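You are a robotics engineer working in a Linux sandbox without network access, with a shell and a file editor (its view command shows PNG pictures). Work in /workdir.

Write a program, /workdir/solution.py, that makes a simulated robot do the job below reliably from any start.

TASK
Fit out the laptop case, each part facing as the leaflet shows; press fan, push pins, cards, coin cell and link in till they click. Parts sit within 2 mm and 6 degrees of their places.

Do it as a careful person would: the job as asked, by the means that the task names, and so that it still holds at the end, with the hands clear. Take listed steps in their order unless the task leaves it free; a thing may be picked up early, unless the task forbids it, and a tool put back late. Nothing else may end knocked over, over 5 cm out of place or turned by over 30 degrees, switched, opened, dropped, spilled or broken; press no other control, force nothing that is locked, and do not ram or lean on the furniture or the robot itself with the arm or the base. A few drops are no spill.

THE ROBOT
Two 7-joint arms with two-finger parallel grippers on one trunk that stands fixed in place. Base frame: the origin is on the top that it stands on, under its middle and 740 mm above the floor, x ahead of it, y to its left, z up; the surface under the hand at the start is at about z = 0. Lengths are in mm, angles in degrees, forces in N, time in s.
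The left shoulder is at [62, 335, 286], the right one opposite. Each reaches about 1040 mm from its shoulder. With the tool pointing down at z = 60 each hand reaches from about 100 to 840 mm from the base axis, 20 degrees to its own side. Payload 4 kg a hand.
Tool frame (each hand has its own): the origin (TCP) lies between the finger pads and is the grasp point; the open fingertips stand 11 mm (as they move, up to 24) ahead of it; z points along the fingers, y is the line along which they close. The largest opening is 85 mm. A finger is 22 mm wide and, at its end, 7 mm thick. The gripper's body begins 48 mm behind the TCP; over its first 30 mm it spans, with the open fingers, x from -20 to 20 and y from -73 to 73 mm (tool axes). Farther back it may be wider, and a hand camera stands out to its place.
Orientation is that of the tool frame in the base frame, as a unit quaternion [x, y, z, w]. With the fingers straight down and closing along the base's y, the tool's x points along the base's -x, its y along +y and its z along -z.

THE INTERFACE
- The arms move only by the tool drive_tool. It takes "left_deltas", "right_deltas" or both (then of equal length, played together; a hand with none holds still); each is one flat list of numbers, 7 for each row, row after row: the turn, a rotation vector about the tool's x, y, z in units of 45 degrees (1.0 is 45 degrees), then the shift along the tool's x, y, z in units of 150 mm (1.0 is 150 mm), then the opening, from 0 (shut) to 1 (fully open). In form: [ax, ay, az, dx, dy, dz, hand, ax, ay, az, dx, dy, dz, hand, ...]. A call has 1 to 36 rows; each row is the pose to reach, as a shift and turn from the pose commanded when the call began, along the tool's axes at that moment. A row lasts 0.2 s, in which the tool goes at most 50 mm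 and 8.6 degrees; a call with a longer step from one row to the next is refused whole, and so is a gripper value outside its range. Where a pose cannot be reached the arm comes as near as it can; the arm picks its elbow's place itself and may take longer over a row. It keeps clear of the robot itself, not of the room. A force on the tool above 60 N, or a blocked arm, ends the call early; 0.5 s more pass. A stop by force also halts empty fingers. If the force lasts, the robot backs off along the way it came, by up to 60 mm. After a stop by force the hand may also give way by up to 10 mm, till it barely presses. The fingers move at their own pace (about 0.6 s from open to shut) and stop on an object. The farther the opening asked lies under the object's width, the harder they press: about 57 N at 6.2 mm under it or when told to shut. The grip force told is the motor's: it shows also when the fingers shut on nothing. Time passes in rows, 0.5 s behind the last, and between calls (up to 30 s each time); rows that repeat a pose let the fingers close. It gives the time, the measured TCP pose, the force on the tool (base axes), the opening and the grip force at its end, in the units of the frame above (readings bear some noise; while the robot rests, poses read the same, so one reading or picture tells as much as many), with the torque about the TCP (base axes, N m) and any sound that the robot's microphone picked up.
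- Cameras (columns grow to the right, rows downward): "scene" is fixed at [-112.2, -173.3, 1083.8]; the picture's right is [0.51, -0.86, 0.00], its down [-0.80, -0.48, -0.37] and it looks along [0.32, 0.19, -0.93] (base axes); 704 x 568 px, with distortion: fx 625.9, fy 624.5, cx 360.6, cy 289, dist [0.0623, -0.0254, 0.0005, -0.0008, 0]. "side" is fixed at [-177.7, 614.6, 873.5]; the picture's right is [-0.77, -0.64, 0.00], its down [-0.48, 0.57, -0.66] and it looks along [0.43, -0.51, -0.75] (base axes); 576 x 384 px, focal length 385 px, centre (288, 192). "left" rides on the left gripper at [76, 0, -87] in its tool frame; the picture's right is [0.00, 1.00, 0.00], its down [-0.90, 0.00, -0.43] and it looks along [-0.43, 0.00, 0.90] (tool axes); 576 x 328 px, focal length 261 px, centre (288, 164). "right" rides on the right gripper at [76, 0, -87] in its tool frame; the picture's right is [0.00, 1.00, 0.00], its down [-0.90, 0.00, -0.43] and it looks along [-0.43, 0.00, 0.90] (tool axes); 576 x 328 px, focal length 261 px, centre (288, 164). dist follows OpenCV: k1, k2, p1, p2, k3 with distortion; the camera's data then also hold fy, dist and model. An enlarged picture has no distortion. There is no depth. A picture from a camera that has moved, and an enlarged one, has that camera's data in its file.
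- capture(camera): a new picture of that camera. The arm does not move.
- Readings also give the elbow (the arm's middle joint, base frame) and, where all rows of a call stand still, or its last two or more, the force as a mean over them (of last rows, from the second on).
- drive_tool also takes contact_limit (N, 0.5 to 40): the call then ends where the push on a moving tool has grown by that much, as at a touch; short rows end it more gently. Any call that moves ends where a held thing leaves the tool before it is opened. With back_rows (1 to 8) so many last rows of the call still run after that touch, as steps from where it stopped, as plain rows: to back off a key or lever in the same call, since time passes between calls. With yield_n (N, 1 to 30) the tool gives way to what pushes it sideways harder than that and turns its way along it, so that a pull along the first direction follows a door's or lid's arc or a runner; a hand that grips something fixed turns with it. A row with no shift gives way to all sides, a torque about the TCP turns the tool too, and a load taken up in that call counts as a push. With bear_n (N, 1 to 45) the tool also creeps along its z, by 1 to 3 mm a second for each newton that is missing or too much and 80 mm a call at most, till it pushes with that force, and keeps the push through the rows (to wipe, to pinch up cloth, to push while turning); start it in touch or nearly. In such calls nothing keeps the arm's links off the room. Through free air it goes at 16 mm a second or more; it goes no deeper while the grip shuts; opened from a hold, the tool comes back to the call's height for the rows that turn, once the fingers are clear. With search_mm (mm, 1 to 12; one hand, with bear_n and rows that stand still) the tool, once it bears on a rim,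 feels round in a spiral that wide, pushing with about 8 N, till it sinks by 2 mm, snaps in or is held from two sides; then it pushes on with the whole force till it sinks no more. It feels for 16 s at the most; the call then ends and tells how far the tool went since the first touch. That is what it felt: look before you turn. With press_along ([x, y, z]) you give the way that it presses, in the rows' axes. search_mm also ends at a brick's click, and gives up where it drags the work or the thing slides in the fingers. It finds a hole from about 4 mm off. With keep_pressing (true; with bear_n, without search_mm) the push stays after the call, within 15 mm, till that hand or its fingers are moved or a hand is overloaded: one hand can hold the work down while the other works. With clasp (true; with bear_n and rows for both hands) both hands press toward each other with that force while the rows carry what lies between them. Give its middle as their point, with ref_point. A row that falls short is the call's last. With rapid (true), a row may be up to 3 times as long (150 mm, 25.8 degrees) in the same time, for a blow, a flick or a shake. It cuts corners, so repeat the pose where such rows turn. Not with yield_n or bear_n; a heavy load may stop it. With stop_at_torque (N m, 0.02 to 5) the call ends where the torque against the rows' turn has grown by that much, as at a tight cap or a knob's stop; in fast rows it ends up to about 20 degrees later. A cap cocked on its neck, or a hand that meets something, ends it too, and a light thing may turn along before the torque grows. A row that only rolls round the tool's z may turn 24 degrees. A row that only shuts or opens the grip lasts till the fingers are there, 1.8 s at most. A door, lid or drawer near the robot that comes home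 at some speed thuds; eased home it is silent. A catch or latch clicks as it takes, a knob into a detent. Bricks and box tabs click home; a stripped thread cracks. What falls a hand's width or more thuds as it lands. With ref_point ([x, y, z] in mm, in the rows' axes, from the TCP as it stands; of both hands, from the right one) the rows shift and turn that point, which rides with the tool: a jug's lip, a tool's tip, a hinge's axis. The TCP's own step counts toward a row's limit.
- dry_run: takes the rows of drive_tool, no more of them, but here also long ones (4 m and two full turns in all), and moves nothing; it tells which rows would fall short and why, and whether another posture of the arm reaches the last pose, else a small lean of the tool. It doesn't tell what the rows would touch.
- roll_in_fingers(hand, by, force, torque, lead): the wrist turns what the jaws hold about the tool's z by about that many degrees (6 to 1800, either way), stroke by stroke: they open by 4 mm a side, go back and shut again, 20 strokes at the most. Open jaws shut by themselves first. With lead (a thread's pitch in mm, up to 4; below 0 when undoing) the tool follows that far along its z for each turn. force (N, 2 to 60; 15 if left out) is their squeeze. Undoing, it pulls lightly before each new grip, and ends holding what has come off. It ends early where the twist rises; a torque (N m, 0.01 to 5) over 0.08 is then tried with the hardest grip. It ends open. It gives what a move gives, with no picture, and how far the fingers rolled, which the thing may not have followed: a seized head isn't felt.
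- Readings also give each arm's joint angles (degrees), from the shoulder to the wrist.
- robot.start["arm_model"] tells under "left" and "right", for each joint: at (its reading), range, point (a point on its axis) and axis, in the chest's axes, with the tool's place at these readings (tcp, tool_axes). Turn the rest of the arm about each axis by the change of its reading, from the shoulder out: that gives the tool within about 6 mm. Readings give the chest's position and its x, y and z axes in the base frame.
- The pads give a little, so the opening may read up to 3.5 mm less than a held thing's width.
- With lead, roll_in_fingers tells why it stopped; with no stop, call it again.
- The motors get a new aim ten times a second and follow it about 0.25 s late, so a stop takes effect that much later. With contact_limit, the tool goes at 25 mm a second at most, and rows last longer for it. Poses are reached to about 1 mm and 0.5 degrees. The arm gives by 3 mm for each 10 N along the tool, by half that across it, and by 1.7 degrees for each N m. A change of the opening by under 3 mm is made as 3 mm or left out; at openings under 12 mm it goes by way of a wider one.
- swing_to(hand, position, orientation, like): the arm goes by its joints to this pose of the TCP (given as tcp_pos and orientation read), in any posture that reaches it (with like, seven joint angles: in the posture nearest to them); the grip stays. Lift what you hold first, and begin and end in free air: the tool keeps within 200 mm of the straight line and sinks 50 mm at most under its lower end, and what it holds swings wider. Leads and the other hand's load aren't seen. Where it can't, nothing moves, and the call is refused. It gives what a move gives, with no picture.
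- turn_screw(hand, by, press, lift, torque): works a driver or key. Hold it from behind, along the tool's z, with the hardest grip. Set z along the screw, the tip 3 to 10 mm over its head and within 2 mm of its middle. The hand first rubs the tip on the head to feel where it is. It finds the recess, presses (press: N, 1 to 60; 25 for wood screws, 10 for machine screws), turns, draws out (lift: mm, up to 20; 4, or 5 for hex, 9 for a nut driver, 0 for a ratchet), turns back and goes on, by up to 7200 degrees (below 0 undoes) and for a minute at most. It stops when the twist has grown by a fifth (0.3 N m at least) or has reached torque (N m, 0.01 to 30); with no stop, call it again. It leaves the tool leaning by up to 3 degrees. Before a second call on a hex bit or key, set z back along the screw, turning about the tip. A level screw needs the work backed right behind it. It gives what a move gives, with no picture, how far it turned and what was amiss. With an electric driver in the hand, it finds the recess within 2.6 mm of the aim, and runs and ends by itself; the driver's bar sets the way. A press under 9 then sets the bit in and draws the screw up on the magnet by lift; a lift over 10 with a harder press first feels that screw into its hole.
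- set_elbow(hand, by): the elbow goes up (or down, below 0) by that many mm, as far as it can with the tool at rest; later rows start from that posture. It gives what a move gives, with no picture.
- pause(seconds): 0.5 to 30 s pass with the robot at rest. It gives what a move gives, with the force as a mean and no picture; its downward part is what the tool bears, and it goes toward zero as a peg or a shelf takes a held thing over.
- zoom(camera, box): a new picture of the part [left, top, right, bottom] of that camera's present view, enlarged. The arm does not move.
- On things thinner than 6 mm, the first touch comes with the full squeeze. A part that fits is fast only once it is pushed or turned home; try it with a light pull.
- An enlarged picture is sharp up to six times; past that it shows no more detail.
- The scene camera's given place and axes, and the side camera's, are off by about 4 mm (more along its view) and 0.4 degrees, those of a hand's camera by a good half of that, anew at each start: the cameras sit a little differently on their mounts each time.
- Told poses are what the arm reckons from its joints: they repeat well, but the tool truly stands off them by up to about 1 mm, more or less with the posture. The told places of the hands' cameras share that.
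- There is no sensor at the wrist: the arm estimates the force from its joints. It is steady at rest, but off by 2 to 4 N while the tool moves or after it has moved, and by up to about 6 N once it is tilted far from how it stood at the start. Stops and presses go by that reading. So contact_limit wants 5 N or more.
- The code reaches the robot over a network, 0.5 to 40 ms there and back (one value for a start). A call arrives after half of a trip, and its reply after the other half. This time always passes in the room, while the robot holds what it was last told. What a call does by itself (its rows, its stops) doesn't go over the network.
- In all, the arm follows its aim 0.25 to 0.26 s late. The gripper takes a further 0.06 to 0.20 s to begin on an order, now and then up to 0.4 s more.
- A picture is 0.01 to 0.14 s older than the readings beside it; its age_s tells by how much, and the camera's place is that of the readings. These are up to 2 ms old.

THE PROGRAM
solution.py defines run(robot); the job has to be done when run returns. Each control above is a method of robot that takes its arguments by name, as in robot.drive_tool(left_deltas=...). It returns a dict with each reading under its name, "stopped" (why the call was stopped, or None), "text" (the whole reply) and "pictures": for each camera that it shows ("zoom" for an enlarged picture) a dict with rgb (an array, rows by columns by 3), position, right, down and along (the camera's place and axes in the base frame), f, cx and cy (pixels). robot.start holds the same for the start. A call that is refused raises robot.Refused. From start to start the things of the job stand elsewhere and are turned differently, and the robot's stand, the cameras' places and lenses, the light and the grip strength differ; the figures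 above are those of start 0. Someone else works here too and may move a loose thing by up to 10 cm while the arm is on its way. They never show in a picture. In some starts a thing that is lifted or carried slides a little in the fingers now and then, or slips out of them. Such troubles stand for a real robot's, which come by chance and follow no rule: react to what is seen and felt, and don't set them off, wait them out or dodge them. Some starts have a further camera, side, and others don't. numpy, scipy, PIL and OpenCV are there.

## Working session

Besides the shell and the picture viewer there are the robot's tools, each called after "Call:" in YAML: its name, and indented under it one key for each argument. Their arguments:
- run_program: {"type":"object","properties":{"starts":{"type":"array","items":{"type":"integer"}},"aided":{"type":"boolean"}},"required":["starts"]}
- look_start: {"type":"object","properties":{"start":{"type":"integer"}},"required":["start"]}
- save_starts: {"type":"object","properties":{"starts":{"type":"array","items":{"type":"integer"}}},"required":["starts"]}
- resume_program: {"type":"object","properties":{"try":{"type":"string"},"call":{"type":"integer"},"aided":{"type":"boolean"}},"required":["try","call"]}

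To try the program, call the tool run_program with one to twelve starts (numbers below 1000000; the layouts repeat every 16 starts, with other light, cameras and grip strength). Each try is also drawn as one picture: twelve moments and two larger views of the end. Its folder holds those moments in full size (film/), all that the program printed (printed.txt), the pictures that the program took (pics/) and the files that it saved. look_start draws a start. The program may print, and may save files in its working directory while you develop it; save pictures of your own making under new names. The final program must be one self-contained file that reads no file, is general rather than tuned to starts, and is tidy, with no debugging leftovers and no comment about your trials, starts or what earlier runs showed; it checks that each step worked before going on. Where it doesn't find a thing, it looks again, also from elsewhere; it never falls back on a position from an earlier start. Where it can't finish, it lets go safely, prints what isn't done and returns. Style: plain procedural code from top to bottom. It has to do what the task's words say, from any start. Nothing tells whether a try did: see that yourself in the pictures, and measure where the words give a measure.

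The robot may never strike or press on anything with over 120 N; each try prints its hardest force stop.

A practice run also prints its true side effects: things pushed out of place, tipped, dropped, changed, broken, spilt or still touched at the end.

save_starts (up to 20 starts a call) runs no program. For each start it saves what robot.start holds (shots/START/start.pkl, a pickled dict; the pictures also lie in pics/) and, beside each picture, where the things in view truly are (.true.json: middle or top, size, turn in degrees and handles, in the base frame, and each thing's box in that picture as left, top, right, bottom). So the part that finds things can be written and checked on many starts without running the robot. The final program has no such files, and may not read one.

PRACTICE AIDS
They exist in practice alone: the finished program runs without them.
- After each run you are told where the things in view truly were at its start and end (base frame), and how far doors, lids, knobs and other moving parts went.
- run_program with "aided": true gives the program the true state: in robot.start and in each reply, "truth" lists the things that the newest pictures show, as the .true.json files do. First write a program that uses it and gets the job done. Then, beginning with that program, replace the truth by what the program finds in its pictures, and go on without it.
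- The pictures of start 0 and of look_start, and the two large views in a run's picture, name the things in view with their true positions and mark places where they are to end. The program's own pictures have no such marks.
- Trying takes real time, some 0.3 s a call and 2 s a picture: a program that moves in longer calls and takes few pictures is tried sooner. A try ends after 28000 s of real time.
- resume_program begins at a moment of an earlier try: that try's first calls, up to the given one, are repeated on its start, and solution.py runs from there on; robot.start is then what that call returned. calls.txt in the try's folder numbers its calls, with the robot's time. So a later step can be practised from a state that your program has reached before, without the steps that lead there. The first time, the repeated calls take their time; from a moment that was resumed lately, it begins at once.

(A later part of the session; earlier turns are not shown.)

```bash
cd /workdir; cat src/d_see.py src/e_find.py
```

```text
# ---------------------------------------------------------------- pictures and fitting

def project(view, P):
    c = (P - view['T'][:3, 3]) @ view['T'][:3, :3]
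    return c[..., :2] / np.maximum(c[..., 2:], 1) * view['f'] + view['c']


def inside(view, uv, margin=3):
    return ((uv > margin) & (uv < np.array(view['rgb'].shape[1::-1]) - 1 - margin)).all(-1)


def sample(image, uv):
    uv = np.float32(uv)
    return cv2.remap(image, uv[..., 0], uv[..., 1], cv2.INTER_LINEAR, borderMode=cv2.BORDER_REPLICATE)


def in_case():
    """The case and what has been put in: (shape, pose in the case's frame)."""
    return [(SHAPES['case'], np.eye(4))] + [(SHAPES[STEPS[k][0]], T) for k, T in S['placed'].items()]


def scenery():
    """What is known to stand about and may hide things: (shape, pose)."""
    leaflet = [] if S['leaflet'] is None else [(SHAPES['leaflet'], S['leaflet'])]
    return leaflet + ([] if S['case'] is None else [(shape, S['case'] @ T) for shape, T in in_case()])


def make_view(hand, picture):
    camera = frame(Rotation.from_matrix(np.c_[picture['right'], picture['down'], picture['along']]).as_matrix(), picture['position'])
    at, rgb = camera @ inv(CAMERA), cv2.GaussianBlur(np.float32(picture['rgb']), (0, 0), 0.8)
    S['bias'][hand] = at[:3, 3] - S['now'][hand + '_tcp_pos']
    trim_aim(hand)
    return dict(T=camera @ S['fix'][hand], f=picture['f'], c=np.array([picture['cx'], picture['cy']]) - 0.5, hand=hand, tool=at,
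                rgb=rgb, changed=np.ones(rgb.shape[:2], np.float32), grain=max(0.75 * np.median(np.abs(rgb[::3, 2:] - rgb[::3, :-2])), 0.3),
                blockers=[(model(finger_solids(opening(hand))), at)] + scenery())


def zoom(hand, middle, half_width):
    half = np.clip(half_width, 48, 288) * np.array([1, 164 / 288])
    middle = np.clip(middle, half, (576, 328) - half)
    box_ = [float(v) for v in (*(middle - half), *(middle + half))]
    return make_view(hand, act('zoom', camera=hand, box=box_)['pictures']['zoom'])


def look(hand, points, margin=8.0):
    """The most enlarged picture that holds these points, with a margin in mm."""
    camera = dict(T=tool(hand) @ CAMERA @ S['fix'][hand], f=261.4, c=np.array([288, 164]))
    uv = np.clip(project(camera, points), 0, (576, 328))
    half = np.ptp(uv, axis=0) / 2 + margin * camera['f'] / norm(points.mean(0) - camera['T'][:3, 3])
    return zoom(hand, (uv.min(0) + uv.max(0)) / 2, max(half[0], half[1] * 288 / 164))


def edge_points(shape, eye, spacing):
    """Points on those edges of a shape that show toward the eye, and the edges' directions, in the shape's frame."""
    e = shape['edges']
    to_eye = eye - e[:, :3]
    one, other = (e[:, 6:9] * to_eye).sum(1) > 0, (e[:, 9:12] * to_eye).sum(1) > 0
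    shown = np.flatnonzero((one != other) | (one & other & (e[:, 12] > 0)))
    along = e[shown, 3:6] - e[shown, :3]
    length = norm(np.cross(along, unit(to_eye[shown])), axis=1) + 1e-9
    ends = np.cumsum(length)
    at = np.arange(spacing / 2, ends[-1], spacing)
    k = np.searchsorted(ends, at)
    return e[shown[k], 3:6] - along[k] * ((ends[k] - at) / length[k])[:, None], unit(along[k])


def seen_points(shape, T, view, most=900):
    eye = view['T'][:3, 3]
    spacing = 4 * max(norm(apply(T, shape['points'].mean(0)) - eye), 100) / view['f']
    points, along = edge_points(shape, apply(inv(T), eye), spacing)
    keep = np.flatnonzero(inside(view, project(view, apply(T, points)), 6))
    keep = keep[np.linspace(0, len(keep) - 1, min(len(keep), most)).astype(int)]
    for other, pose in [(shape, T)] + [b for b in view['blockers'] if b[0] is not shape]:
        keep = keep[~hidden(other, pose, apply(T, points[keep]), eye)] if len(keep) else keep
    return points[keep], along[keep]


def find_edges(view, P, along, reach):
    """Looks across each projected edge for the likeliest step in colour: normals, offsets in pixels and weights."""
    uv = project(view, P)
    tangent = unit(project(view, P + 0.1 * along) - uv)
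    normal = tangent[:, ::-1] * (1, -1)
    t = np.arange(-np.ceil(2.5 * reach) - 2, np.ceil(2.5 * reach) + 2.1, 0.5)
    across = uv[:, None] + t[:, None] * normal[:, None]
    profile = sum(sample(view['rgb'], across + side * tangent[:, None]) for side in (-2, 0, 2)) / 3
    step = norm(profile[:, 4:] - profile[:, :-4], axis=2) / 3.46
    mid, t = step[:, 1:-1], t[3:-3]
    strength = mid ** 2 / (mid ** 2 + (3 * view['grain'] + 0.5) ** 2) * (mid / (mid + 10)) ** 0.3
    strength *= (mid >= step[:, :-2]) & (mid > step[:, 2:])
    k, rows = (strength * np.exp(-0.5 * (t / reach) ** 2)).argmax(1), np.arange(len(P))
    a, b, c = step[rows, k], step[rows, k + 1], step[rows, k + 2]
    offset = t[k] + 0.25 * np.clip((c - a) / np.maximum(2 * b - a - c, 1e-6), -1, 1)
    return normal, offset, strength[rows, k] * inside(view, uv)


def borne_out(offset, weight, scale):
    """How well each edge point is confirmed, from 0 to 1; scale is in pixels to the mm."""
    return np.minimum(weight / 0.5, 1) * (np.abs(offset) < max(1.0, 0.3 * scale))


def least_share(shape, T, view):
    """The share of a shape's edges that a picture bears out, for the direction in which it is least."""
    points, along = seen_points(shape, T, view)
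    if len(points) < 12:
        return 0.0
    normal, offset, weight = find_edges(view, apply(T, points), along @ T[:3, :3].T, 1.0)
    facing = (circle(0, 0, 1)[:12] @ normal.T) ** 2
    return (facing @ borne_out(offset, weight, view['f'] / norm(T[:3, 3] - view['T'][:3, 3])) / (facing.sum(1) + 1e-3)).min()


def pixel_rates(view, P, normal):
    """How far each point's picture moves along its normal for a shift of the point by 1 mm along x, y and z."""
    R = view['T'][:3, :3]
    c = (P - view['T'][:3, 3]) @ R
    return (np.c_[normal, -(normal * c[:, :2]).sum(1) / c[:, 2]] * view['f'] / c[:, 2:]) @ R.T


def fit(shape, T, views, spread, reach=1.5, prior=None):
    """Refines a shape's pose until its edges lie on the pictures' edges.

    spread: how far it may stray from the prior (3 shifts, 3 turns); reach: the first search width in mm.
    Gives the pose and the share of its edges that each picture bears out."""
    prior = T if prior is None else prior
    stiffness = 1 / np.asarray(spread, float) ** 2
    for n, width in enumerate(np.r_[reach, reach, np.geomspace(reach, 0.15, 6), 0.15]):
        if n % 3 == 0:
            samples = [seen_points(shape, T, view) for view in views]
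        H, g, shares = np.diag(stiffness), stiffness * gap(T, prior), []
        for view, (points, along) in zip(views, samples):
            if len(points) < 12:
                shares.append(0.0)
                continue
            P = apply(T, points)
            scale = view['f'] / norm(P.mean(0) - view['T'][:3, 3])
            pixels = max(width * scale, 1.0)
            normal, offset, weight = find_edges(view, P, along @ T[:3, :3].T, pixels)
            shares.append(float(borne_out(offset, weight, scale).mean()))
            rate = pixel_rates(view, P, normal) @ T[:3, :3]
            J = np.c_[rate, np.radians(np.cross(points, rate))]
            weight = weight / (1 + (offset / pixels) ** 2) ** 2
            weight = weight * min(1.0, 20 / (weight.sum() + 1e-9)) / max(0.7, 0.2 * scale) ** 2
            H, g = H + J.T @ (J * weight[:, None]), g + J.T @ (weight * offset)
        T = T @ nudge(np.linalg.solve(H, g))
    return T, np.array(shares)


# ---------------------------------------------------------------- finding things

# The ranges of brightness, of red against green and of blue against green that each colour takes.
TINTS = dict(black=((0, -0.1, -0.1), (0.6, 0.1, 0.1)), dark=((0, -0.15, -0.1), (0.9, 0.15, 0.12)),
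             white=((0.5, -0.08, -0.12), (2, 0.08, 0.06)), metal=((0.2, -0.08, -0.08), (2, 0.1, 0.08)),
             green=((0, -1, -1), (1.1, -0.06, -0.06)), blue=((0, -1, 0.04), (1.1, 0, 1)), red=((0, 0.1, -0.1), (1.1, 1, 0.1)),
             orange=((0, 0.1, -1), (1.1, 1, -0.06)), yellow=((0.3, -0.2, -1), (1.3, 0.3, -0.05)),
             crimson=((0, 0.3, -0.1), (0.6, 1, 0.01)))
ALIKE_AFTER = dict(speaker=180, touchpad=180, link=180, coin=90)
ON_SIDE = dict(speaker=[ry(90)], hinge=[rx(90), rx(-90)], link=[rx(90)])
TRAY, PAD = 6.0, 13.0
PIXELS = np.dstack(np.meshgrid(np.arange(576.0), np.arange(328.0)))


def rays(view, uv):
    return np.concatenate([(uv - view['c']) / view['f'], np.ones_like(uv[..., :1])], -1) @ view['T'][:3, :3].T


def ground(view, uv, z):
    """Where the pixels' rays meet the level z."""
    eye, along = view['T'][:3, 3], rays(view, np.asarray(uv, float))
    return eye + along * (z - eye[2]) / np.minimum(along[..., 2:], -0.05)


def tint(view, rgb):
    r, g, b = np.moveaxis(rgb / S['white'][view['hand']], -1, 0)
    bright = (r + g + b) / 3
    return np.stack([bright, (r - g) / (bright + 0.2), (b - g) / (bright + 0.2)], -1)


def floor_level(view, uv):
    """How high the ground is at these pixels, going by its colour: the green mat, a pale tray or something else."""
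    bright, red, blue = np.moveaxis(tint(view, sample(view['rgb'], uv)), -1, 0)
    mat = (red < -0.09) & (blue > red) & (blue < 0.03) & (bright < 0.65)
    return np.where(inside(view, uv), np.where(mat, 0, np.where(red < 0.09, TRAY, PAD)), np.inf)


def changes(old, new):
    """The surroundings of all that differs between two pictures from the same place, as a mask."""
    before, square = sample(old['rgb'], project(old, ground(new, PIXELS, 12))), np.ones((3, 3))
    before *= np.median((new['rgb'] + 1) / (before + 1))
    excess = np.maximum(cv2.erode(before, square) - new['rgb'], new['rgb'] - cv2.dilate(before, square))
    differs = ((excess - 0.06 * before).max(2) > 4 + 4 * new['grain']) & inside(new, PIXELS)
    return cv2.dilate(np.float32(cv2.blur(np.float32(differs), (5, 5)) > 0.2), np.ones((9, 9)))


def shows(view, rgb, colour):
    """How well these pixels pass for a colour, from 0 to 1."""
    seen = tint(view, rgb)
    return np.exp(-(((seen - np.clip(seen, *TINTS[colour])) / (0.12, 0.04, 0.04)) ** 2).sum(-1))


def colours_at(shape, T, view, uv):
    """The colours that a shape at this pose has at these pixels; 'none' beside it."""
    eye = view['T'][:3, 3]
    enter, leave = crossings(shape, apply(inv(T), eye + rays(view, uv) * 1.3 * norm(T[:3, 3] - eye)), apply(inv(T), eye))
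    names = np.array([s['colour'] for s in shape['solids']])[np.where(enter < leave, leave, 0).argmax(1)]
    return np.where((enter < leave).any(1), names, 'none')


def colour_match(shape, T, view):
    """How well the picture's colours agree with those of a shape at this pose, from 0 to 1."""
    outline = project(view, apply(T, shape['points']))
    uv = np.mgrid[0:1:24j, 0:1:24j].reshape(2, -1).T * np.ptp(outline, axis=0) + outline.min(0)
    names, seen = colours_at(shape, T, view, uv), sample(view['rgb'], uv[None])[0]
    hit = inside(view, uv) & np.isin(names, list(TINTS))
    return sum(shows(view, seen[hit & (names == name)], name).sum() for name in set(names[hit])) / max(hit.sum(), 1)


def edge_field(image, grain, weight=1.0):
    """The directions of an image's edges as doubled angles; strong edges all count the same."""
    gx, gy = (cv2.Sobel(image, cv2.CV_32F, *axis) / 8 for axis in ((1, 0), (0, 1)))
    field = np.stack([(gx * gx - gy * gy).mean(2), (2 * gx * gy).mean(2)], -1)
    return cv2.GaussianBlur(np.float32(field * (weight / (norm(field, axis=2) + (grain + 1.5) ** 2))[..., None]), (0, 0), 0.7)


def agreement(field, points, along):
    """For each cell of an edge field, how well it bears out edges at these points from there, with these directions."""
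    cells, angle = np.round(points).astype(int), 2 * np.arctan2(along[:, 1], along[:, 0])
    half = np.abs(cells).max()
    pattern = np.zeros((2 * half + 1, 2 * half + 1, 2), np.float32)
    np.add.at(pattern, (cells[:, 1] + half, cells[:, 0] + half), -np.c_[np.cos(angle), np.sin(angle)] / len(cells))
    return cv2.matchTemplate(cv2.copyMakeBorder(field, half, half, half, half, cv2.BORDER_CONSTANT), pattern, cv2.TM_CCORR)


def outline_of(name, T, eye, spacing):
    """The points on a part's edges that an eye sees with nothing in the way, and the edges' directions."""
    points, along = edge_points(SHAPES[name], apply(inv(T), eye), spacing)
    shown = ~hidden(SHAPES[name], T, apply(T, points), eye)
    return apply(T, points[shown]), along[shown] @ T[:3, :3].T


def plan_view(view, z, pitch, area):
    """The picture's edge field on the level z as seen from above, and the x and y of its first cell."""
    corners = ground(view, [(0, 0), (576, 0), (0, 328), (576, 328)], z)[:, :2]
    low, high = np.maximum(corners.min(0), area[0]), np.minimum(corners.max(0), area[1])
    if (high - low).min() < 8 * pitch:
        return None, low
    x, y = np.meshgrid(np.arange(low[0], high[0], pitch), np.arange(low[1], high[1], pitch))
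    uv = project(view, np.stack([x, y, np.full_like(x, z)], -1))
    blur = max(0.4 * pitch * view['f'] / (view['T'][2, 3] - z), 0.3)
    top = sample(cv2.GaussianBlur(view['rgb'], (0, 0), blur), uv)
    return edge_field(top, view['grain'], inside(view, uv) * sample(view['changed'], uv)), low


def stances(name, fallen=False):
    """The ways in which a thing rests on the level z = 0, each with the angle after which it looks the same.
    One that has fallen may lie on its back or its side."""
    if name == 'pin':
        return [(shift(-2, 0, 5.5), 360), (shift(0, 0, 8) @ ry(90), 1)]
    others = [(raised(R, -lowest(name, R)), 360) for R in [rx(180)] + ON_SIDE.get(name, []) if fallen]
    return [(raised(np.eye(4), 3 * (name == 'sink')), ALIKE_AFTER.get(name, 360))] + others


def matches(name, view, area, z, pitch, most, fallen=False, yaws=None):
    """The best places for a shape's outline in a picture: (score, pose), were its top at the level z."""
    field, low = plan_view(view, z, pitch, area)
    found = []
    for stance, period in stances(name, fallen) if field is not None else []:
        points, along = outline_of(name, stance, np.array([0, 0, 3000.0]), pitch * 0.7)
        radius = norm(points[:, :2], axis=1).max() / pitch
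        best, best_yaw = np.zeros(field.shape[:2]), np.zeros(field.shape[:2])
        for yaw in np.arange(0, period, min(150 / radius, 20)) if yaws is None else yaws:
            score = agreement(field, apply(rz(yaw), points)[:, :2] / pitch, apply(rz(yaw), along))
            best, best_yaw = np.maximum(best, score), np.where(score > best, yaw, best_yaw)
        rows, columns = np.nonzero((best == cv2.dilate(best, np.ones((9, 9)))) & (best > 0.15))
        for k in np.argsort(-best[rows, columns])[:most]:
            r, c = rows[k], columns[k]
            place = shift(*(low + np.array([c, r]) * pitch), z - np.median(points[:, 2]))
            found.append((best[r, c], place @ rz(best_yaw[r, c]) @ stance))
    return sorted(found, key=lambda match: -match[0])


def all_turns(name):
    """The ways in which a fallen part may be turned, in coarse steps."""
    if name == 'pin':
        return [rz(yaw) @ ry(slant) for slant in (0, -30, 30) for yaw in range(0, 360, 20)] + [ry(90), ry(-90)]
    period = ALIKE_AFTER.get(name, 360)
    slants = [rx(slant) @ rz(way) for slant in (20, 45, 68, 90, 112, 135, 160) for way in range(0, period, 45 if abs(slant - 90) > 40 else 90)]
    return [rz(yaw) @ slant for slant in [np.eye(4), rx(180)] + slants for yaw in range(0, 360, 12)]


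def pose_matches(name, point, views):
    """The best poses for a part whose middle is near a point: every turn is tried at every place around, in all pictures.
    Its edges have to show there, and the colour of each of its bodies."""
    shape, cell, fields, found = SHAPES[name], max(size_of(name) / 45, 0.5), [], []
    places = np.mgrid[-16:17, -16:17, 2:32].reshape(3, -1).T * (max(cell, 1), max(cell, 1), 1) + point * (1, 1, 0)
    for view in views:
        pitch = cell * view['f'] / norm(point - view['T'][:3, 3])
        small = cv2.resize(cv2.GaussianBlur(view['rgb'], (0, 0), 0.3 * pitch), None, fx=1 / pitch, fy=1 / pitch)
        tints = {colour: cv2.GaussianBlur(np.float32(shows(view, small, colour)), (0, 0), 4 if name == 'pin' else 1) for colour in TINTS}
        fields.append((pitch, edge_field(small, view['grain']), tints, np.float32(project(view, places)[None] + 0.5) / pitch - 0.5))
    for R in all_turns(name):
        T, score = shift(*point) @ R @ shift(*-middle_of(name)), 0
        for view, (pitch, field, tints, uv) in zip(views, fields):
            points, along = outline_of(name, T, view['T'][:3, 3], 0.8 * cell)
            middle, at, bodies = (project(view, P) for P in (point, points, apply(T, middles(shape))))
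            tinted = [sample(tints[colour], uv + np.float32(body - middle) / pitch)[0]
                      for body, colour in zip(bodies, colours_at(shape, T, view, bodies)) if colour in tints]
            edged = agreement(field, (at - middle) / pitch, project(view, points + 0.1 * along) - at)
            score += sample(edged, uv)[0] * sum(tinted) / max(len(tinted), 1)
        found.append((score.max(), shift(*places[score.argmax()] - point) @ T))
    return [T for _, T in sorted(found, key=lambda match: -match[0])[:12 if name == 'pin' else 40]]


def middles(shape):
    return np.array([body['points'].mean(0) for body in shape['solids']])


def middle_of(name):
    points = SHAPES[name]['points']
    return np.array([4.0, 0, 0]) if name == 'pin' else (points.min(0) + points.max(0)) / 2


def tumbled(name, T):
    return name != 'pin' and lean(T) > 50


def lowest(name, T):
    return apply(T, SHAPES[name]['points'])[:, 2].min()


def slid(T, view, z):
    """A pose moved along the camera's ray until its origin has risen by z."""
    along = T[:3, 3] - view['T'][:3, 3]
    return shift(*(along * z / along[2])) @ T


def looseness(name, mm, tilt):
    """The spread for a fit: a pin may not roll, since nothing shows it."""
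    return (*mm, 0.01, tilt, 10) if name == 'pin' else (*mm, tilt, tilt, 6)


def likeness(name, T, views, shares):
    """How well edges and colours bear out a pose, from 0 to 1. The long edges of other things easily pass for a part
    that is not level, so its edges have to show in every direction; a plain back or side counts less still."""
    if name != 'pin' and lean(T) > 12:
        weight = 0.46 if tumbled(name, T) else 0.51
        shares = [weight * (share + least_share(SHAPES[name], T, view)) for view, share in zip(views, shares)]
    return float(np.mean([share * colour_match(SHAPES[name], T, view) for view, share in zip(views, shares)]))


def size_of(name):
    return np.ptp(SHAPES[name]['points'], axis=0).max()


def overlap(name, T, other, U):
    """How much of the smaller of two parts the other one covers, seen from above."""
    outlines = [cv2.convexHull(np.float32(apply(pose, SHAPES[part]['points'])[:, :2])) for part, pose in ((name, T), (other, U))]
    return cv2.intersectConvexConvex(*outlines)[0] / min(map(cv2.contourArea, outlines))


def ringed(T, view):
    """For what share of the ways out from a pin's head the picture gets darker, as it does all round a true pin."""
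    spokes = level(circle(0, 0, 1), 0)[:, None] * np.arange(0, 9, 0.5)[:, None]
    bright = sample(view['rgb'], project(view, apply(T, (4, 0, 0)) + spokes)).mean(2) + 1
    return np.clip((1 - bright[:, 9:].min(1) / bright[:, :6].mean()) / 0.08, 0, 1).mean()


def sightings(name, views, wanted, fallen):
    """Where a part may lie in these pictures, best first: (score, pose, picture). One that has fallen may lean."""
    rough, most = [], 90 if name == 'pin' and not fallen else 14
    for view in views:
        pitch = max(min(size_of(name) / 32, 3), 0.9 * view['T'][2, 3] / view['f'], 0.6)
        rough += [(score, T, view) for score, T in matches(name, view, S['bench'], 14, pitch, most, fallen) if wanted(T) and not any(
            hidden(shape, pose, raised(T, 3)[None, :3, 3], view['T'][:3, 3])[0]
            for shape, pose in ((SHAPES['leaflet'], S['leaflet']), (SHAPES['stand'], np.eye(4)), view['blockers'][0]))]
    rough = [(score * (0.15 + colour_match(SHAPES[name], T, view)), T, view) for score, T, view in rough]
    found, spread = [], looseness(name, (4, 4, 4), 10 if fallen or name == 'sink' else 1.5)
    slants = [np.eye(4)] + [rx(28), rx(-28), ry(28), ry(-28)] * (fallen and name != 'pin')
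    for _, T, view in sorted(rough, key=lambda match: -match[0])[:most]:
        fits = [fit(SHAPES[name], slid(T @ slant, view, z - lowest(name, T @ slant)), [view], spread, 2) for z in (0, PAD) for slant in slants]
        T, shares = max(fits, key=lambda result: result[1][0])
        whole = inside(view, project(view, apply(T, edge_points(SHAPES[name], apply(inv(T), view['T'][:3, 3]), 1)[0]))).mean()
        found.append((likeness(name, T, [view], shares) * min(whole + 0.15, 1) * (ringed(T, view) ** 2 if name == 'pin' else 1), T, view))
    found.sort(key=lambda match: -match[0])
    return [one for k, one in enumerate(found) if all(overlap(name, one[1], name, other[1]) < 0.1 for other in found[:k])]


def to_hole(point, view):
    """The way from a point on the heat sink to the dark round hole near it; none if the fingers or the held pin hide it."""
    ways = level(np.mgrid[-10:10.1:0.25, -10:10.1:0.25].reshape(2, -1).T, 0)
    radius = norm(ways, axis=1).reshape(81, 81)
    covered = [hidden(shape, T, point + ways, view['T'][:3, 3]) for shape, T in (view['blockers'][0], view['blockers'][-1])]
    shown = cv2.erode(np.float32(~np.any(covered, axis=0)).reshape(81, 81), np.ones((3, 3)))
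    bright, means = np.log(sample(view['rgb'], project(view, point + ways).reshape(81, 81, 2)).mean(2) + 8), []
    for patch in (radius < 2.3, (radius > 2.8) & (radius < 3.8)):
        seen, total = (cv2.filter2D(image, -1, np.float32(patch / patch.sum())) for image in (shown, bright * shown))
        means.append(np.where(seen > 0.4, total / (seen + 1e-6), np.nan))
    contrast = np.nan_to_num(means[1] - means[0]) * (radius < 6)
    return ways[contrast.argmax()] * (contrast.max() > 0.9)


def find_case(views):
    rough = [(*match, view) for view in views for match in matches('case', view, S['bench'], 12, 2.5, 2, yaws=np.arange(-104, -75, 2))]
    fits = [fit(SHAPES['case'], slid(T, view, -T[2, 3]), [view], (6, 6, 0.05, 0.01, 0.01, 2), 3) for _, T, view in rough]
    return max(((shares[0], T) for T, shares in fits), key=lambda result: result[0], default=(0, None))


def find_leaflet(views):
    """Seeks the pose behind the case at which the leaflet's outline has paper inside it and none outside."""
    def outline(grow):
        along = np.linspace(0.05, 0.95, 12)
        return apply(rx(59.3), [(424 * t - 212, -grow, 0) for t in along] + [(u * (212 + grow), 298 * t, 0) for t in along for u in (-1, 1)])

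    def contrast(poses, view):
        pale = []
        for grow in (-5, 5):
            uv = project(view, outline(grow) @ poses[:, :3, :3].transpose(0, 2, 1) + poses[:, None, :3, 3])
            pale.append(np.where(inside(view, uv), np.minimum(sample(view['rgb'], uv).min(-1) / S['white'][view['hand']].min(), 0.6), np.nan))
        return np.nansum(pale[0] - pale[1], axis=1)

    poses = np.array([S['case'] @ shift(x, y, 0) @ rz(yaw)
                      for x in range(-150, 151, 6) for y in range(125, 290, 5) for yaw in range(-18, 19, 3)])
    score = sum(contrast(poses, view) for view in views)
    return score.max(), poses[score.argmax()]
```

```bash
cd /workdir; cat src/f_plan.py
```

```text
# ---------------------------------------------------------------- choosing a grip

# The leaflet's steps: the part, its seat in the case and whether it is pressed.
STEPS = [('speaker', (-134, -65, 11), False), ('speaker', (134, -65, 11), False),
         ('hinge', (-122, 88.5, 11), False), ('hinge', (122, 88.5, 11), False),
         ('port', (125, 29, 12.7), False), ('touchpad', (0, -65, 11), False), ('fan', (-124.05, 19, 11), True),
         ('sink', (-58, 61, 17), False), ('pin', (-58, 84, 19), True), ('pin', (-58, 38, 19), True),
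         ('memory', (18, 75, 15.3), True), ('memory', (18, 29, 15.3), True), ('coin', (-62, -5, 15.5), True),
         ('storage', (8, -11, 15.3), True), ('link', (96, 9, 16.5), True), ('radio', (118, 40.2, 16.4), True),
         ('battery', (0, -65, 14.3), False)]

# Where a part may be held on its way to the seat: what the hold costs, the closing line's angle from the part's y,
# the width, the place of the fingertips, how much higher they may stay, and how far the hold may slide along the part.
HOLDS = dict(speaker=[(0, 90, 21.9, (0, 0, 2), 4.2, 12)],
             hinge=[(0, 90, 39.7, (0, 5, 0), 1.1, 0), (0.8, 0, 18.7, (0, 4, 1), 2.5, 0)],
             port=[(0, 90, 44, (0, 0, -1), 1.7, 24)],
             touchpad=[(0, 0, 40, (0, 0, -1), 1.7, 24)],
             fan=[(0, 0, 52, (0, 0, 2), 4, 12), (0.8, 90, 52, (0, 0, 2), 4, 12)],
             sink=[(0, 0, 10, (-28, 0, 1.5), 2, 0), (0.8, 0, 15.8, (-55, 0, -3), 3, 0)],
             memory=[(0, 0, 30, (0, 0, -1), 1.7, 20), (0.8, 90, 68, (0, 0, -1), 1.7, 6)],
             coin=[(0.8 * n, axis, 19.8, (0, 0, -1.6), 2.2, 4) for n, axis in enumerate((0, 90, 45, 135))],
             storage=[(0, 0, 22, (0, 0, -1), 1.7, 24), (0.8, 90, 80.1, (0, 0, -1), 1.7, 0)],
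             link=[(0, 0, 13.9, (0, 0, -0.2), 2, 12), (0.8, 90, 44, (0, 0, -0.2), 2, 0)],
             radio=[(0, 90, 22.1, (0, 0, -0.9), 1.6, 6), (0.8, 0, 30, (0, 0, -0.9), 1.6, 6)],
             battery=[(0, 0, 53.6, (0, 0, 1), 2.5, 30)])
TILTS = (0, 8, -8, 15, -15, 22, -22, 30, -30, 36, -36, 43, -43)
OPEN_BY = 8.0
LET_GO = 3.0


def home(k):
    name, place, _ = STEPS[k]
    return shift(*place) @ ry(-90 * (name == 'pin'))


def corner_at(corner, yaw, tilt, width):
    """The tool's pose that puts the fingertips' lower corner at this point."""
    return shift(*corner) @ pointing(yaw, tilt) @ shift(np.copysign(11, tilt), 0, -tip_z(width))


def grips(name, T):
    """The usual ways to hold a part that lies at T. grip is the tool's pose in the part's frame;
    a grip that is not true serves only to lay the part down elsewhere."""
    found = pin_grips(T) if name == 'pin' else []
    for n, (cost, axis, width, place, spare, play) in enumerate(HOLDS.get(name, []) if lean(T) < 40 else []):
        for slide, tilt, flip in product({play * share for share in (-1, -0.5, -0.25, 0, 0.25, 0.5, 1)}, TILTS, (0, 180)):
            a, depth = np.radians(abs(tilt) + 0.01), spare + 0.6
            back = np.copysign(min(22 * np.cos(a), depth / np.tan(a)) - depth * np.tan(a), tilt) / 2
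            back *= 0.3 if name == 'coin' and tilt else 1
            G = shift(*place) @ rz(axis) @ shift(slide, 0, 0) @ rz(flip) @ corner_at((-back, 0, 0), 0, tilt, width)
            found.append(dict(cost=cost + abs(tilt) / 8 + abs(slide) / 5, grip=G, width=width, spare=spare, true=True, kind=(n, round(slide / 16))))
    return found


def ranked(ways):
    """The best ways first; a kind that has failed costs more."""
    return sorted((dict(way, cost=way['cost'] + 4 * S['missed'].count(way['kind'])) for way in ways), key=lambda way: way['cost'])


def closing_frames(name, T):
    """Frames at a part's middle, given in its own frame, along whose y the fingers may close: along one of
    its axes, or level and square to its edges. Each comes with a cost."""
    axes = apply(frame(T[:3, :3]), np.r_[np.eye(3), unit(np.array([(1, 1, 0), (1, -1, 0)]))[:2 * (name == 'coin')]])
    lines = [axis for axis in axes if abs(axis[2]) < 0.55] + [unit(np.cross(axis, (0, 0, 1))) for axis in axes if abs(axis[2]) < 0.9]
    for n, y in enumerate(lines):
        x, skew = unit(np.cross(y, (0, 0, 1))), 90 - climb(np.abs(axes @ y).max())
        if skew < 35 and all(abs(y @ other) < 0.998 for other in lines[:n]):
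            yield frame(T[:3, :3].T @ np.c_[x, y, np.cross(x, y)], middle_of(name)), skew / 5 + abs(climb(y[2])) / 6


def flanks(name, F):
    """A grid of x and z in a frame, and how far a part stands out there to either side along y."""
    P = apply(inv(F), SHAPES[name]['points'])
    z, x = np.mgrid[P[:, 2].max() + 1:P[:, 2].min() - 3:-0.4, P[:, 0].min() - 22:P[:, 0].max() + 22]
    enter, leave = crossings(SHAPES[name], *(apply(F, np.c_[x.ravel(), np.full(x.size, y), z.ravel()]) for y in (-150, 150)))
    return x, z, [np.float32(np.where(enter < leave, 300 * out - 150, -999).max(1).reshape(x.shape)) for out in (1 - enter, leave)]


def free_grips(name, T):
    """For a part that lies awkwardly: every grip whose width stays the same when the fingers are a little off.
    It costs the more, the smaller and the farther out the hold is, and the less the hand can turn the part upright with it."""
    up, aside = np.mgrid[30:-0.1:-0.4, -30:31]
    for F, cost in closing_frames(name, T) if name != 'pin' else []:
        x, z, sides = flanks(name, F)
        for tilt in (0.01, 15, -15, 28, -28, 36, -36, 45, -45, 55, -55):
            at = apply(inv(corner_at((0, 0, 0), 0, tilt, 20)), np.dstack([aside, 0 * up, up]))
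            pad = np.maximum.accumulate(((np.abs(at[..., 0]) < 11.1) & (at[..., 2] < tip_z(20) + 0.1))[::-1])[::-1]
            near, far = (cv2.dilate(side, np.uint8(pad), anchor=(30, len(pad) - 1)) for side in sides)
            area, moment = (cv2.filter2D(0.4 * weight * (sides[0] > -999), -1, np.float32(pad), anchor=(30, len(pad) - 1)) for weight in (1, x))
            change = np.maximum(*(cv2.morphologyEx(side, cv2.MORPH_GRADIENT, np.ones((3, 5))) for side in (near, far)))
            steady = (change < 0.5) & (near + far > 3.8) & (near + far < 78)
            for c, (yaw, sign) in product(range(2, x.shape[1], 5), ((0, 1), (180, -1))):
                for first, end in np.flatnonzero(np.diff(np.r_[0, steady[:, c], 0])).reshape(-1, 2):
                    r = min(end - 1, first + 9)
                    if r > first + 1:
                        width, lever = float(near[r, c] + far[r, c]), moment[r, c] / area[r, c]
                        G = F @ corner_at((x[r, c], (far[r, c] - near[r, c]) / 2, z[r, c]), yaw, sign * tilt, width)
                        left = min((left for left, _ in put_poses(name, resting(name), G, width)), default=180) if lean(T) > 30 else 0
                        price = cost + abs(tilt) / 8 + abs(lever) / 6 + 12 / area[r, c] + 0.4 * (first + 9 - r) + toppling(left)
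                        yield dict(cost=price + 2, grip=G, width=width, spare=0.4 * (r - first) - 0.4, true=False,
                                   kind=(round(width / 3), round(lever / 14), cost > 0.5 and abs((T @ F)[2, 1]) > 0.05))


def pin_grips(T):
    """A lying pin is taken nearly square to the fingers with its shaft standing out past their side, so that the hand
    can turn over and set it in; else by its head, its shaft or its ends, to be laid where there is room for that.
    One that stands on its shaft is taken from above, and one that stands on its head aslant, to be laid down."""
    def way(cost, G, width, spare, kind, true=False):
        return dict(cost=cost, grip=G, width=width, spare=spare, true=true, kind=kind)

    def over(tilt, z, width):
        return corner_at((-np.copysign(11 - abs(tilt) / 4, tilt), 0, z), 0, tilt, width)

    if T[2, 0] >= 0.6:
        return [way(0, ry(90) @ rz(yaw) @ over(0, 2, 11), 11, 2.8, yaw % 180 // 60, True) for yaw in range(0, 360, 30)]
    if T[2, 0] <= -0.6:
        return [way(abs(abs(tilt) - 45) / 10 + 2 * (width < 11), ry(-90) @ rz(yaw) @ corner_at((-tilt / 45, 0, z), 0, tilt, width),
                    width, spare, (width, yaw % 180 // 60))
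                for yaw, tilt, (width, z, spare) in product(range(0, 360, 30), (45, -45, 35, -35, 55, -55), ((11, -7.5, 2), (4.1, 0.6, 1.2)))]
    found = [way(0, corner_at((20.3, 0, -5.2), 0, -10, 11), 11, 1.2, 'square', True)]
    for tilt, flip, slide in product(TILTS, (0, 180), (0, 7, -7)):
        cost = 0.1 + abs(tilt) / 8 + abs(slide) / 8
        found.append(way(cost, shift(4 + slide, 0, 0) @ rz(flip) @ over(tilt, -5, 11), 11, 2.8, ('head', slide)))
        found.append(way(cost + 2, shift(1.1, slide, 0) @ rz(flip + 90) @ over(tilt, -3, 13.8), 13.8, 1.8, ('ends', slide)))
    for tilt, flip in product((0.01, 8), (0, 180)):
        G = shift(-1 - tilt / 8, 0, -2.4) @ rz(flip) @ corner_at((0, 0, 0), 0, tilt if flip else -tilt, 4.1)
        found.append(way(2.5 + tilt / 8, G, 4.1, 1.7, 'shaft'))
    return found


def seat_poses(k, G):
    """The poses in the case's frame at which a part held so is let in. A pin leans a little to keep the hand's body off the case."""
    name, place, _ = STEPS[k]
    if name != 'pin':
        return [home(k)]
    slant = max(21 + climb(G[0, 2]), 0)
    return [shift(*place) @ rz(yaw) @ shift(0, 0, -4.5) @ ry(slant - 90) @ shift(4.5, 0, 0) for yaw in range(0, 360, 15)]


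def finger_points(width, spread):
    """Points on the fingers' ends, in the tool's frame, while they open by so much from this width."""
    ends = [(x, 0) for x in np.linspace(-11.4, 11.4, 13)] + [(x, -z) for x in (-11.4, 11.4) for z in (2.5, 5, 9)]
    return np.array([(x, side * (w / 2 + y), tip_z(w) + z) for x, z in ends for side in (-1, 1)
                     for w, y in ((width, 0.3), (width, 2), (width, 4.2), (width, 6.6), (min(width + spread, 85), 7))])


def headroom(T, width, spread, things, most=9.0):
    """How far the tool has to stay above this pose for the fingers to keep off these things."""
    points = apply(T, finger_points(width, spread))
    near = [(shape, pose) for shape, pose in things if distances(shape, pose, points.mean(0)[None])[0] < width / 2 + 30]
    for rise in np.arange(0, most, 0.3):
        if all(distances(shape, pose, points + (0, 0, rise)).min() > 0.05 for shape, pose in near):
            return rise
    return np.inf


def load_of(name, G):
    """The corners of a box around a held part, in the tool's frame."""
    points = SHAPES[name]['points']
    return apply(inv(G), list(product(*np.c_[points.min(0), points.max(0)])))


def workable(hand, T, width, load=NOTHING, room=0.0):
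    """Whether the hand can work at this pose and come to it from above."""
    return reachable(hand, (T, raised(T, 45)), width, load, room)


def ground_under(thing, points):
    """How high the ground is under points beside a part. A part on its pad has the tray around it."""
    low = lowest(thing['name'], thing['T'])
    if low > 10 or within_case(thing['T']):
        return np.full(len(points), min(low, TRAY))
    levels = []
    for view in thing['views']:
        uv = project(view, level(points[:, :2], 3))
        covered = [hidden(shape, T, ground(view, uv, low) + (*offset, 0), view['T'][:3, 3]) for offset in circle(0, 0, 1.6, 6)
                   for shape, T in ((SHAPES[thing['name']], thing['T']), view['blockers'][0])]
        levels.append(np.where(np.any(covered, axis=0), np.inf, floor_level(view, uv[None])[0]))
    levels = np.min(levels + [np.full(len(points), np.inf)], axis=0)
    return np.where((levels > low + 3) & (levels < np.inf), levels, low)


def pick_rise(thing, way, spread):
    """How far a grip has to be raised to keep the fingers off all else. What the part rests on may be touched,
    so the case counts as lying no higher than the part's lowest point allows."""
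    name, T = thing['name'], thing['T']
    points = apply(T @ way['grip'], finger_points(way['width'], spread))
    rise = max((ground_under(thing, points) - points[:, 2]).max(), 0)
    others = [(SHAPES[other['name']], other['T']) for other in S['things']
              if other['score'] > 0.55 and norm(other['T'][:2, 3] - T[:2, 3]) > 9]
    sunk = np.clip(distances(SHAPES['case'], thing['case'], apply(T, SHAPES[name]['points'])).min(), -1.5, 0)
    others += [(shape, raised(thing['case'] @ U, sunk)) for shape, U in in_case()]
    return rise + headroom(raised(T @ way['grip'], rise), way['width'], spread, others, way['spare'] - rise)


def stretch(hand, T):
    """A small cost for working near either end of the arm's reach."""
    return ((norm(apply(T, (0, 0, -310)) - shoulder(hand)) - 480) / 250) ** 4


def looked_from(thing, hand, pose):
    """Whether the last close look at a part was taken by this hand, from above about this pose."""
    if not thing['looks'] or thing['looks'][-1][0] != hand:
        return False
    d = gap(thing['looks'][-1][1], pose)
    return norm(d[:3]) < 32 and norm(d[3:]) < 25


def lifts(thing, way):
    """The hands that can take a part with this grip, each with the grip as it then is. Where there is little room,
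    the fingers open less. A grip that needs one more look costs the more, the more looks there have been."""
    pose = thing['T'] @ way['grip']
    costs = {hand: way['cost'] + stretch(hand, pose) + min(len(thing['looks']), 3) * (not looked_from(thing, hand, pose))
             for hand in SIDE if workable(hand, pose, way['width'] + OPEN_BY)}
    for spread in (OPEN_BY, LET_GO + 0.5) if costs else ():
        rise = pick_rise(thing, way, spread)
        if rise < np.inf:
            return [dict(way, hand=hand, rise=rise, spread=spread, grip=inv(thing['T']) @ raised(pose, rise),
                         cost=cost + rise + (OPEN_BY - spread) / 2) for hand, cost in costs.items()]
    return []


def way_in(k, hand, G, width, source):
    """The best pose at the seat for a part held so, for a hand that comes from a pose: (cost, pose in the case's frame)."""
    found, before = [(np.inf, None)], posture(hand, source) if source is not None else None
    for seat in seat_poses(k, G):
        T = S['case'] @ seat @ G
        if workable(hand, T, width, load_of(STEPS[k][0], G)):
            far = 0 if before is None else sweep(before, posture(hand, T)) / 200
            cramped = 1 - workable(hand, T, width, room=15)
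            rise = headroom(seat @ G, width, LET_GO, in_case(), 6)
            found.append((rise / 2 + max(rise - 3, 0) + stretch(hand, T) + far + cramped, seat))
    return min(found, key=lambda way: way[0])


def direct_plan(k, thing):
    """The best way for one hand to take a part to its seat, or None."""
    best = dict(cost=12)
    for way in ranked(grips(thing['name'], thing['T'])):
        if way['cost'] >= best['cost'] - 0.6:
            break
        for lift in lifts(thing, way) if way['true'] else []:
            extra, seat = way_in(k, lift['hand'], lift['grip'], lift['width'], thing['T'] @ lift['grip'])
            if lift['cost'] + extra < best['cost']:
                best = dict(lift, cost=lift['cost'] + extra, seat=seat)
    return best if 'seat' in best else None


def detour(spots, source):
    """What the way from a point to the case costs by way of these spots. Behind the robot's stand there is little room."""
    return norm(spots - S['case'][:3, 3], axis=1) + 0.6 * norm(spots - source, axis=1) + 5 * np.maximum(60 - spots[:, 0], 0)


def free_spots(radius, source):
    """Places on the bare mat with this much room around them, those on the shortest way from a point to the case first."""
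    x, y = np.meshgrid(np.arange(*S['bench'][:, 0], 4), np.arange(*S['bench'][:, 1], 4))
    P = np.stack([x, y, 0 * x], -1)
    bare = cv2.medianBlur(np.uint8(np.any([floor_level(view, project(view, P)) == 0 for view in S['views']], axis=0)), 5)
    for thing in S['things']:
        bare[norm(P[..., :2] - thing['T'][:2, 3], axis=-1) < norm(SHAPES[thing['name']]['points'], axis=1).max()] = 0
    room = cv2.distanceTransform(np.pad(bare, 1), cv2.DIST_L2, 5)[1:-1, 1:-1] * 4
    spots = P[::6, ::6][room[::6, ::6] > radius]
    return spots[np.argsort(detour(spots, source))]


def resting(name):
    """How a part lies on the mat the right way up."""
    stance = stances(name)[0][0]
    return stance @ ry(4.5) @ shift(0, 0, -1.2) if name == 'sink' else stance


def put_poses(name, rest, G, width):
    """The tool's poses that lay a part held so on the mat, the truest first, each with the lean that the part is left with.
    Where the hand cannot turn far enough, the part is stood on an edge, so that it falls into its rest.
    A pin that was taken standing is let go with its shaft still a little raised."""
    if name == 'pin':
        rest = rest @ ry(np.clip(climb(G[0, 2]) - 20, 0, 20)) @ rx(np.degrees(np.arctan2(-G[1, 2], -G[2, 2])))
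    T, points = rest @ G, apply(inv(G), SHAPES[name]['points'])
    x, y, z = T[2, :3]
    roll, tilt = 30 * np.sign(y) * (abs(y) > 0.65), heading((-z, x)) * (abs(y) < 0.9)
    fingers = finger_points(width, OPEN_BY + 2)
    for most in sorted({min(abs(tilt), limit) for limit in range(36, 90, 6)}, reverse=True):
        up = T[:3, :3] @ apply(ry(-np.copysign(most, tilt)) @ rx(roll), (0, 0, -1))
        U = frame(turn(unit(np.cross(up, (0, 0, 1))), 90 - climb(up[2]))) @ T
        foot = points[apply(U, points)[:, 2].argmin()]
        U = shift(*apply(T, foot) - apply(U, foot)) @ U
        U = raised(U, 0.3 - apply(U, np.r_[fingers, points])[:, 2].min())
        if bottom(hand_balls(U)[:len(HAND_BALLS)]) > 14:
            yield 90 - climb(up[2]), U


def toppling(left):
    """What it costs to let a part go with this much lean; from about 80 degrees on it may fall the wrong way."""
    return left / 20 + np.clip(left - 55, 0, 25) / 2 + 8 * (left > 80)


def staging_plan(k, ways_up, source):
    """A way to lay a part, held in one of these ways, on the mat where it can be taken anew for its seat, or None."""
    name = STEPS[k][0]
    stance, radius = resting(name), norm(SHAPES[name]['points'], axis=1).max()
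    onward = ((way, hand) for way in sorted(grips(name, stance), key=lambda way: way['cost']) for hand in SIDE if way['true'])
    onward = list(islice(((way, hand) for way, hand in onward if way_in(k, hand, way['grip'], way['width'], None)[0] < np.inf), 32))
    for room, spot in product((30, 0), free_spots(radius + 30, source) if ways_up else []):
        found = []
        for yaw in range(0, 360, 45):
            rest = shift(*spot) @ rz(yaw) @ stance
            later = next((way['cost'] + stretch(hand, rest @ way['grip']) for way, hand in onward if stretch(hand, rest @ way['grip']) < 0.4
                          and workable(hand, rest @ way['grip'], way['width'] + OPEN_BY, room=room)), None)
            for lift in ways_up if later is not None else []:
                for left, T in islice(put_poses(name, rest, lift['grip'], lift['width']), 1 + (room == 0)):
                    if workable(lift['hand'], T, lift['width'], load_of(name, lift['grip']), room):
                        found.append(dict(lift, cost=10 + lift['cost'] + later + stretch(lift['hand'], T) + toppling(left), rest=rest, left=left))
        if found:
            return min(found, key=lambda plan: plan['cost'])
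    return None


def plan_for(k, thing):
    """How to take a part: straight to its seat if one grip serves, else to the mat. None if no grip does.
    The more grips have failed, the sooner it goes by way of the mat."""
    name, T, direct = thing['name'], thing['T'], direct_plan(k, thing)
    if direct and direct['cost'] < 12 - 3 * sum(kind != 'press' for kind in S['missed']):
        return direct
    ways_up = (lift for way in ranked([*grips(name, T), *free_grips(name, T)]) for lift in lifts(thing, way))
    ways_up = sorted(islice(ways_up, 16), key=lambda lift: lift['cost'])
    return staging_plan(k, [lift for lift in ways_up if lift['cost'] < ways_up[0]['cost'] + 6], T[:3, 3]) or direct


def tidied(name, T):
    """Of the poses that look the same, the one nearest to the case's turn; a pin's is the one with its y level."""
    if name == 'pin':
        y = unit(np.cross((0, 0, 1), T[:3, 0])) if abs(T[2, 0]) < 0.999 else T[:3, 1]
        return frame(np.c_[T[:3, 0], y, np.cross(T[:3, 0], y)], T[:3, 3])
    period = ALIKE_AFTER.get(name, 360)
    return T @ rz(-period * round(heading((inv(S['case']) @ T)[:, 0]) / period))
```

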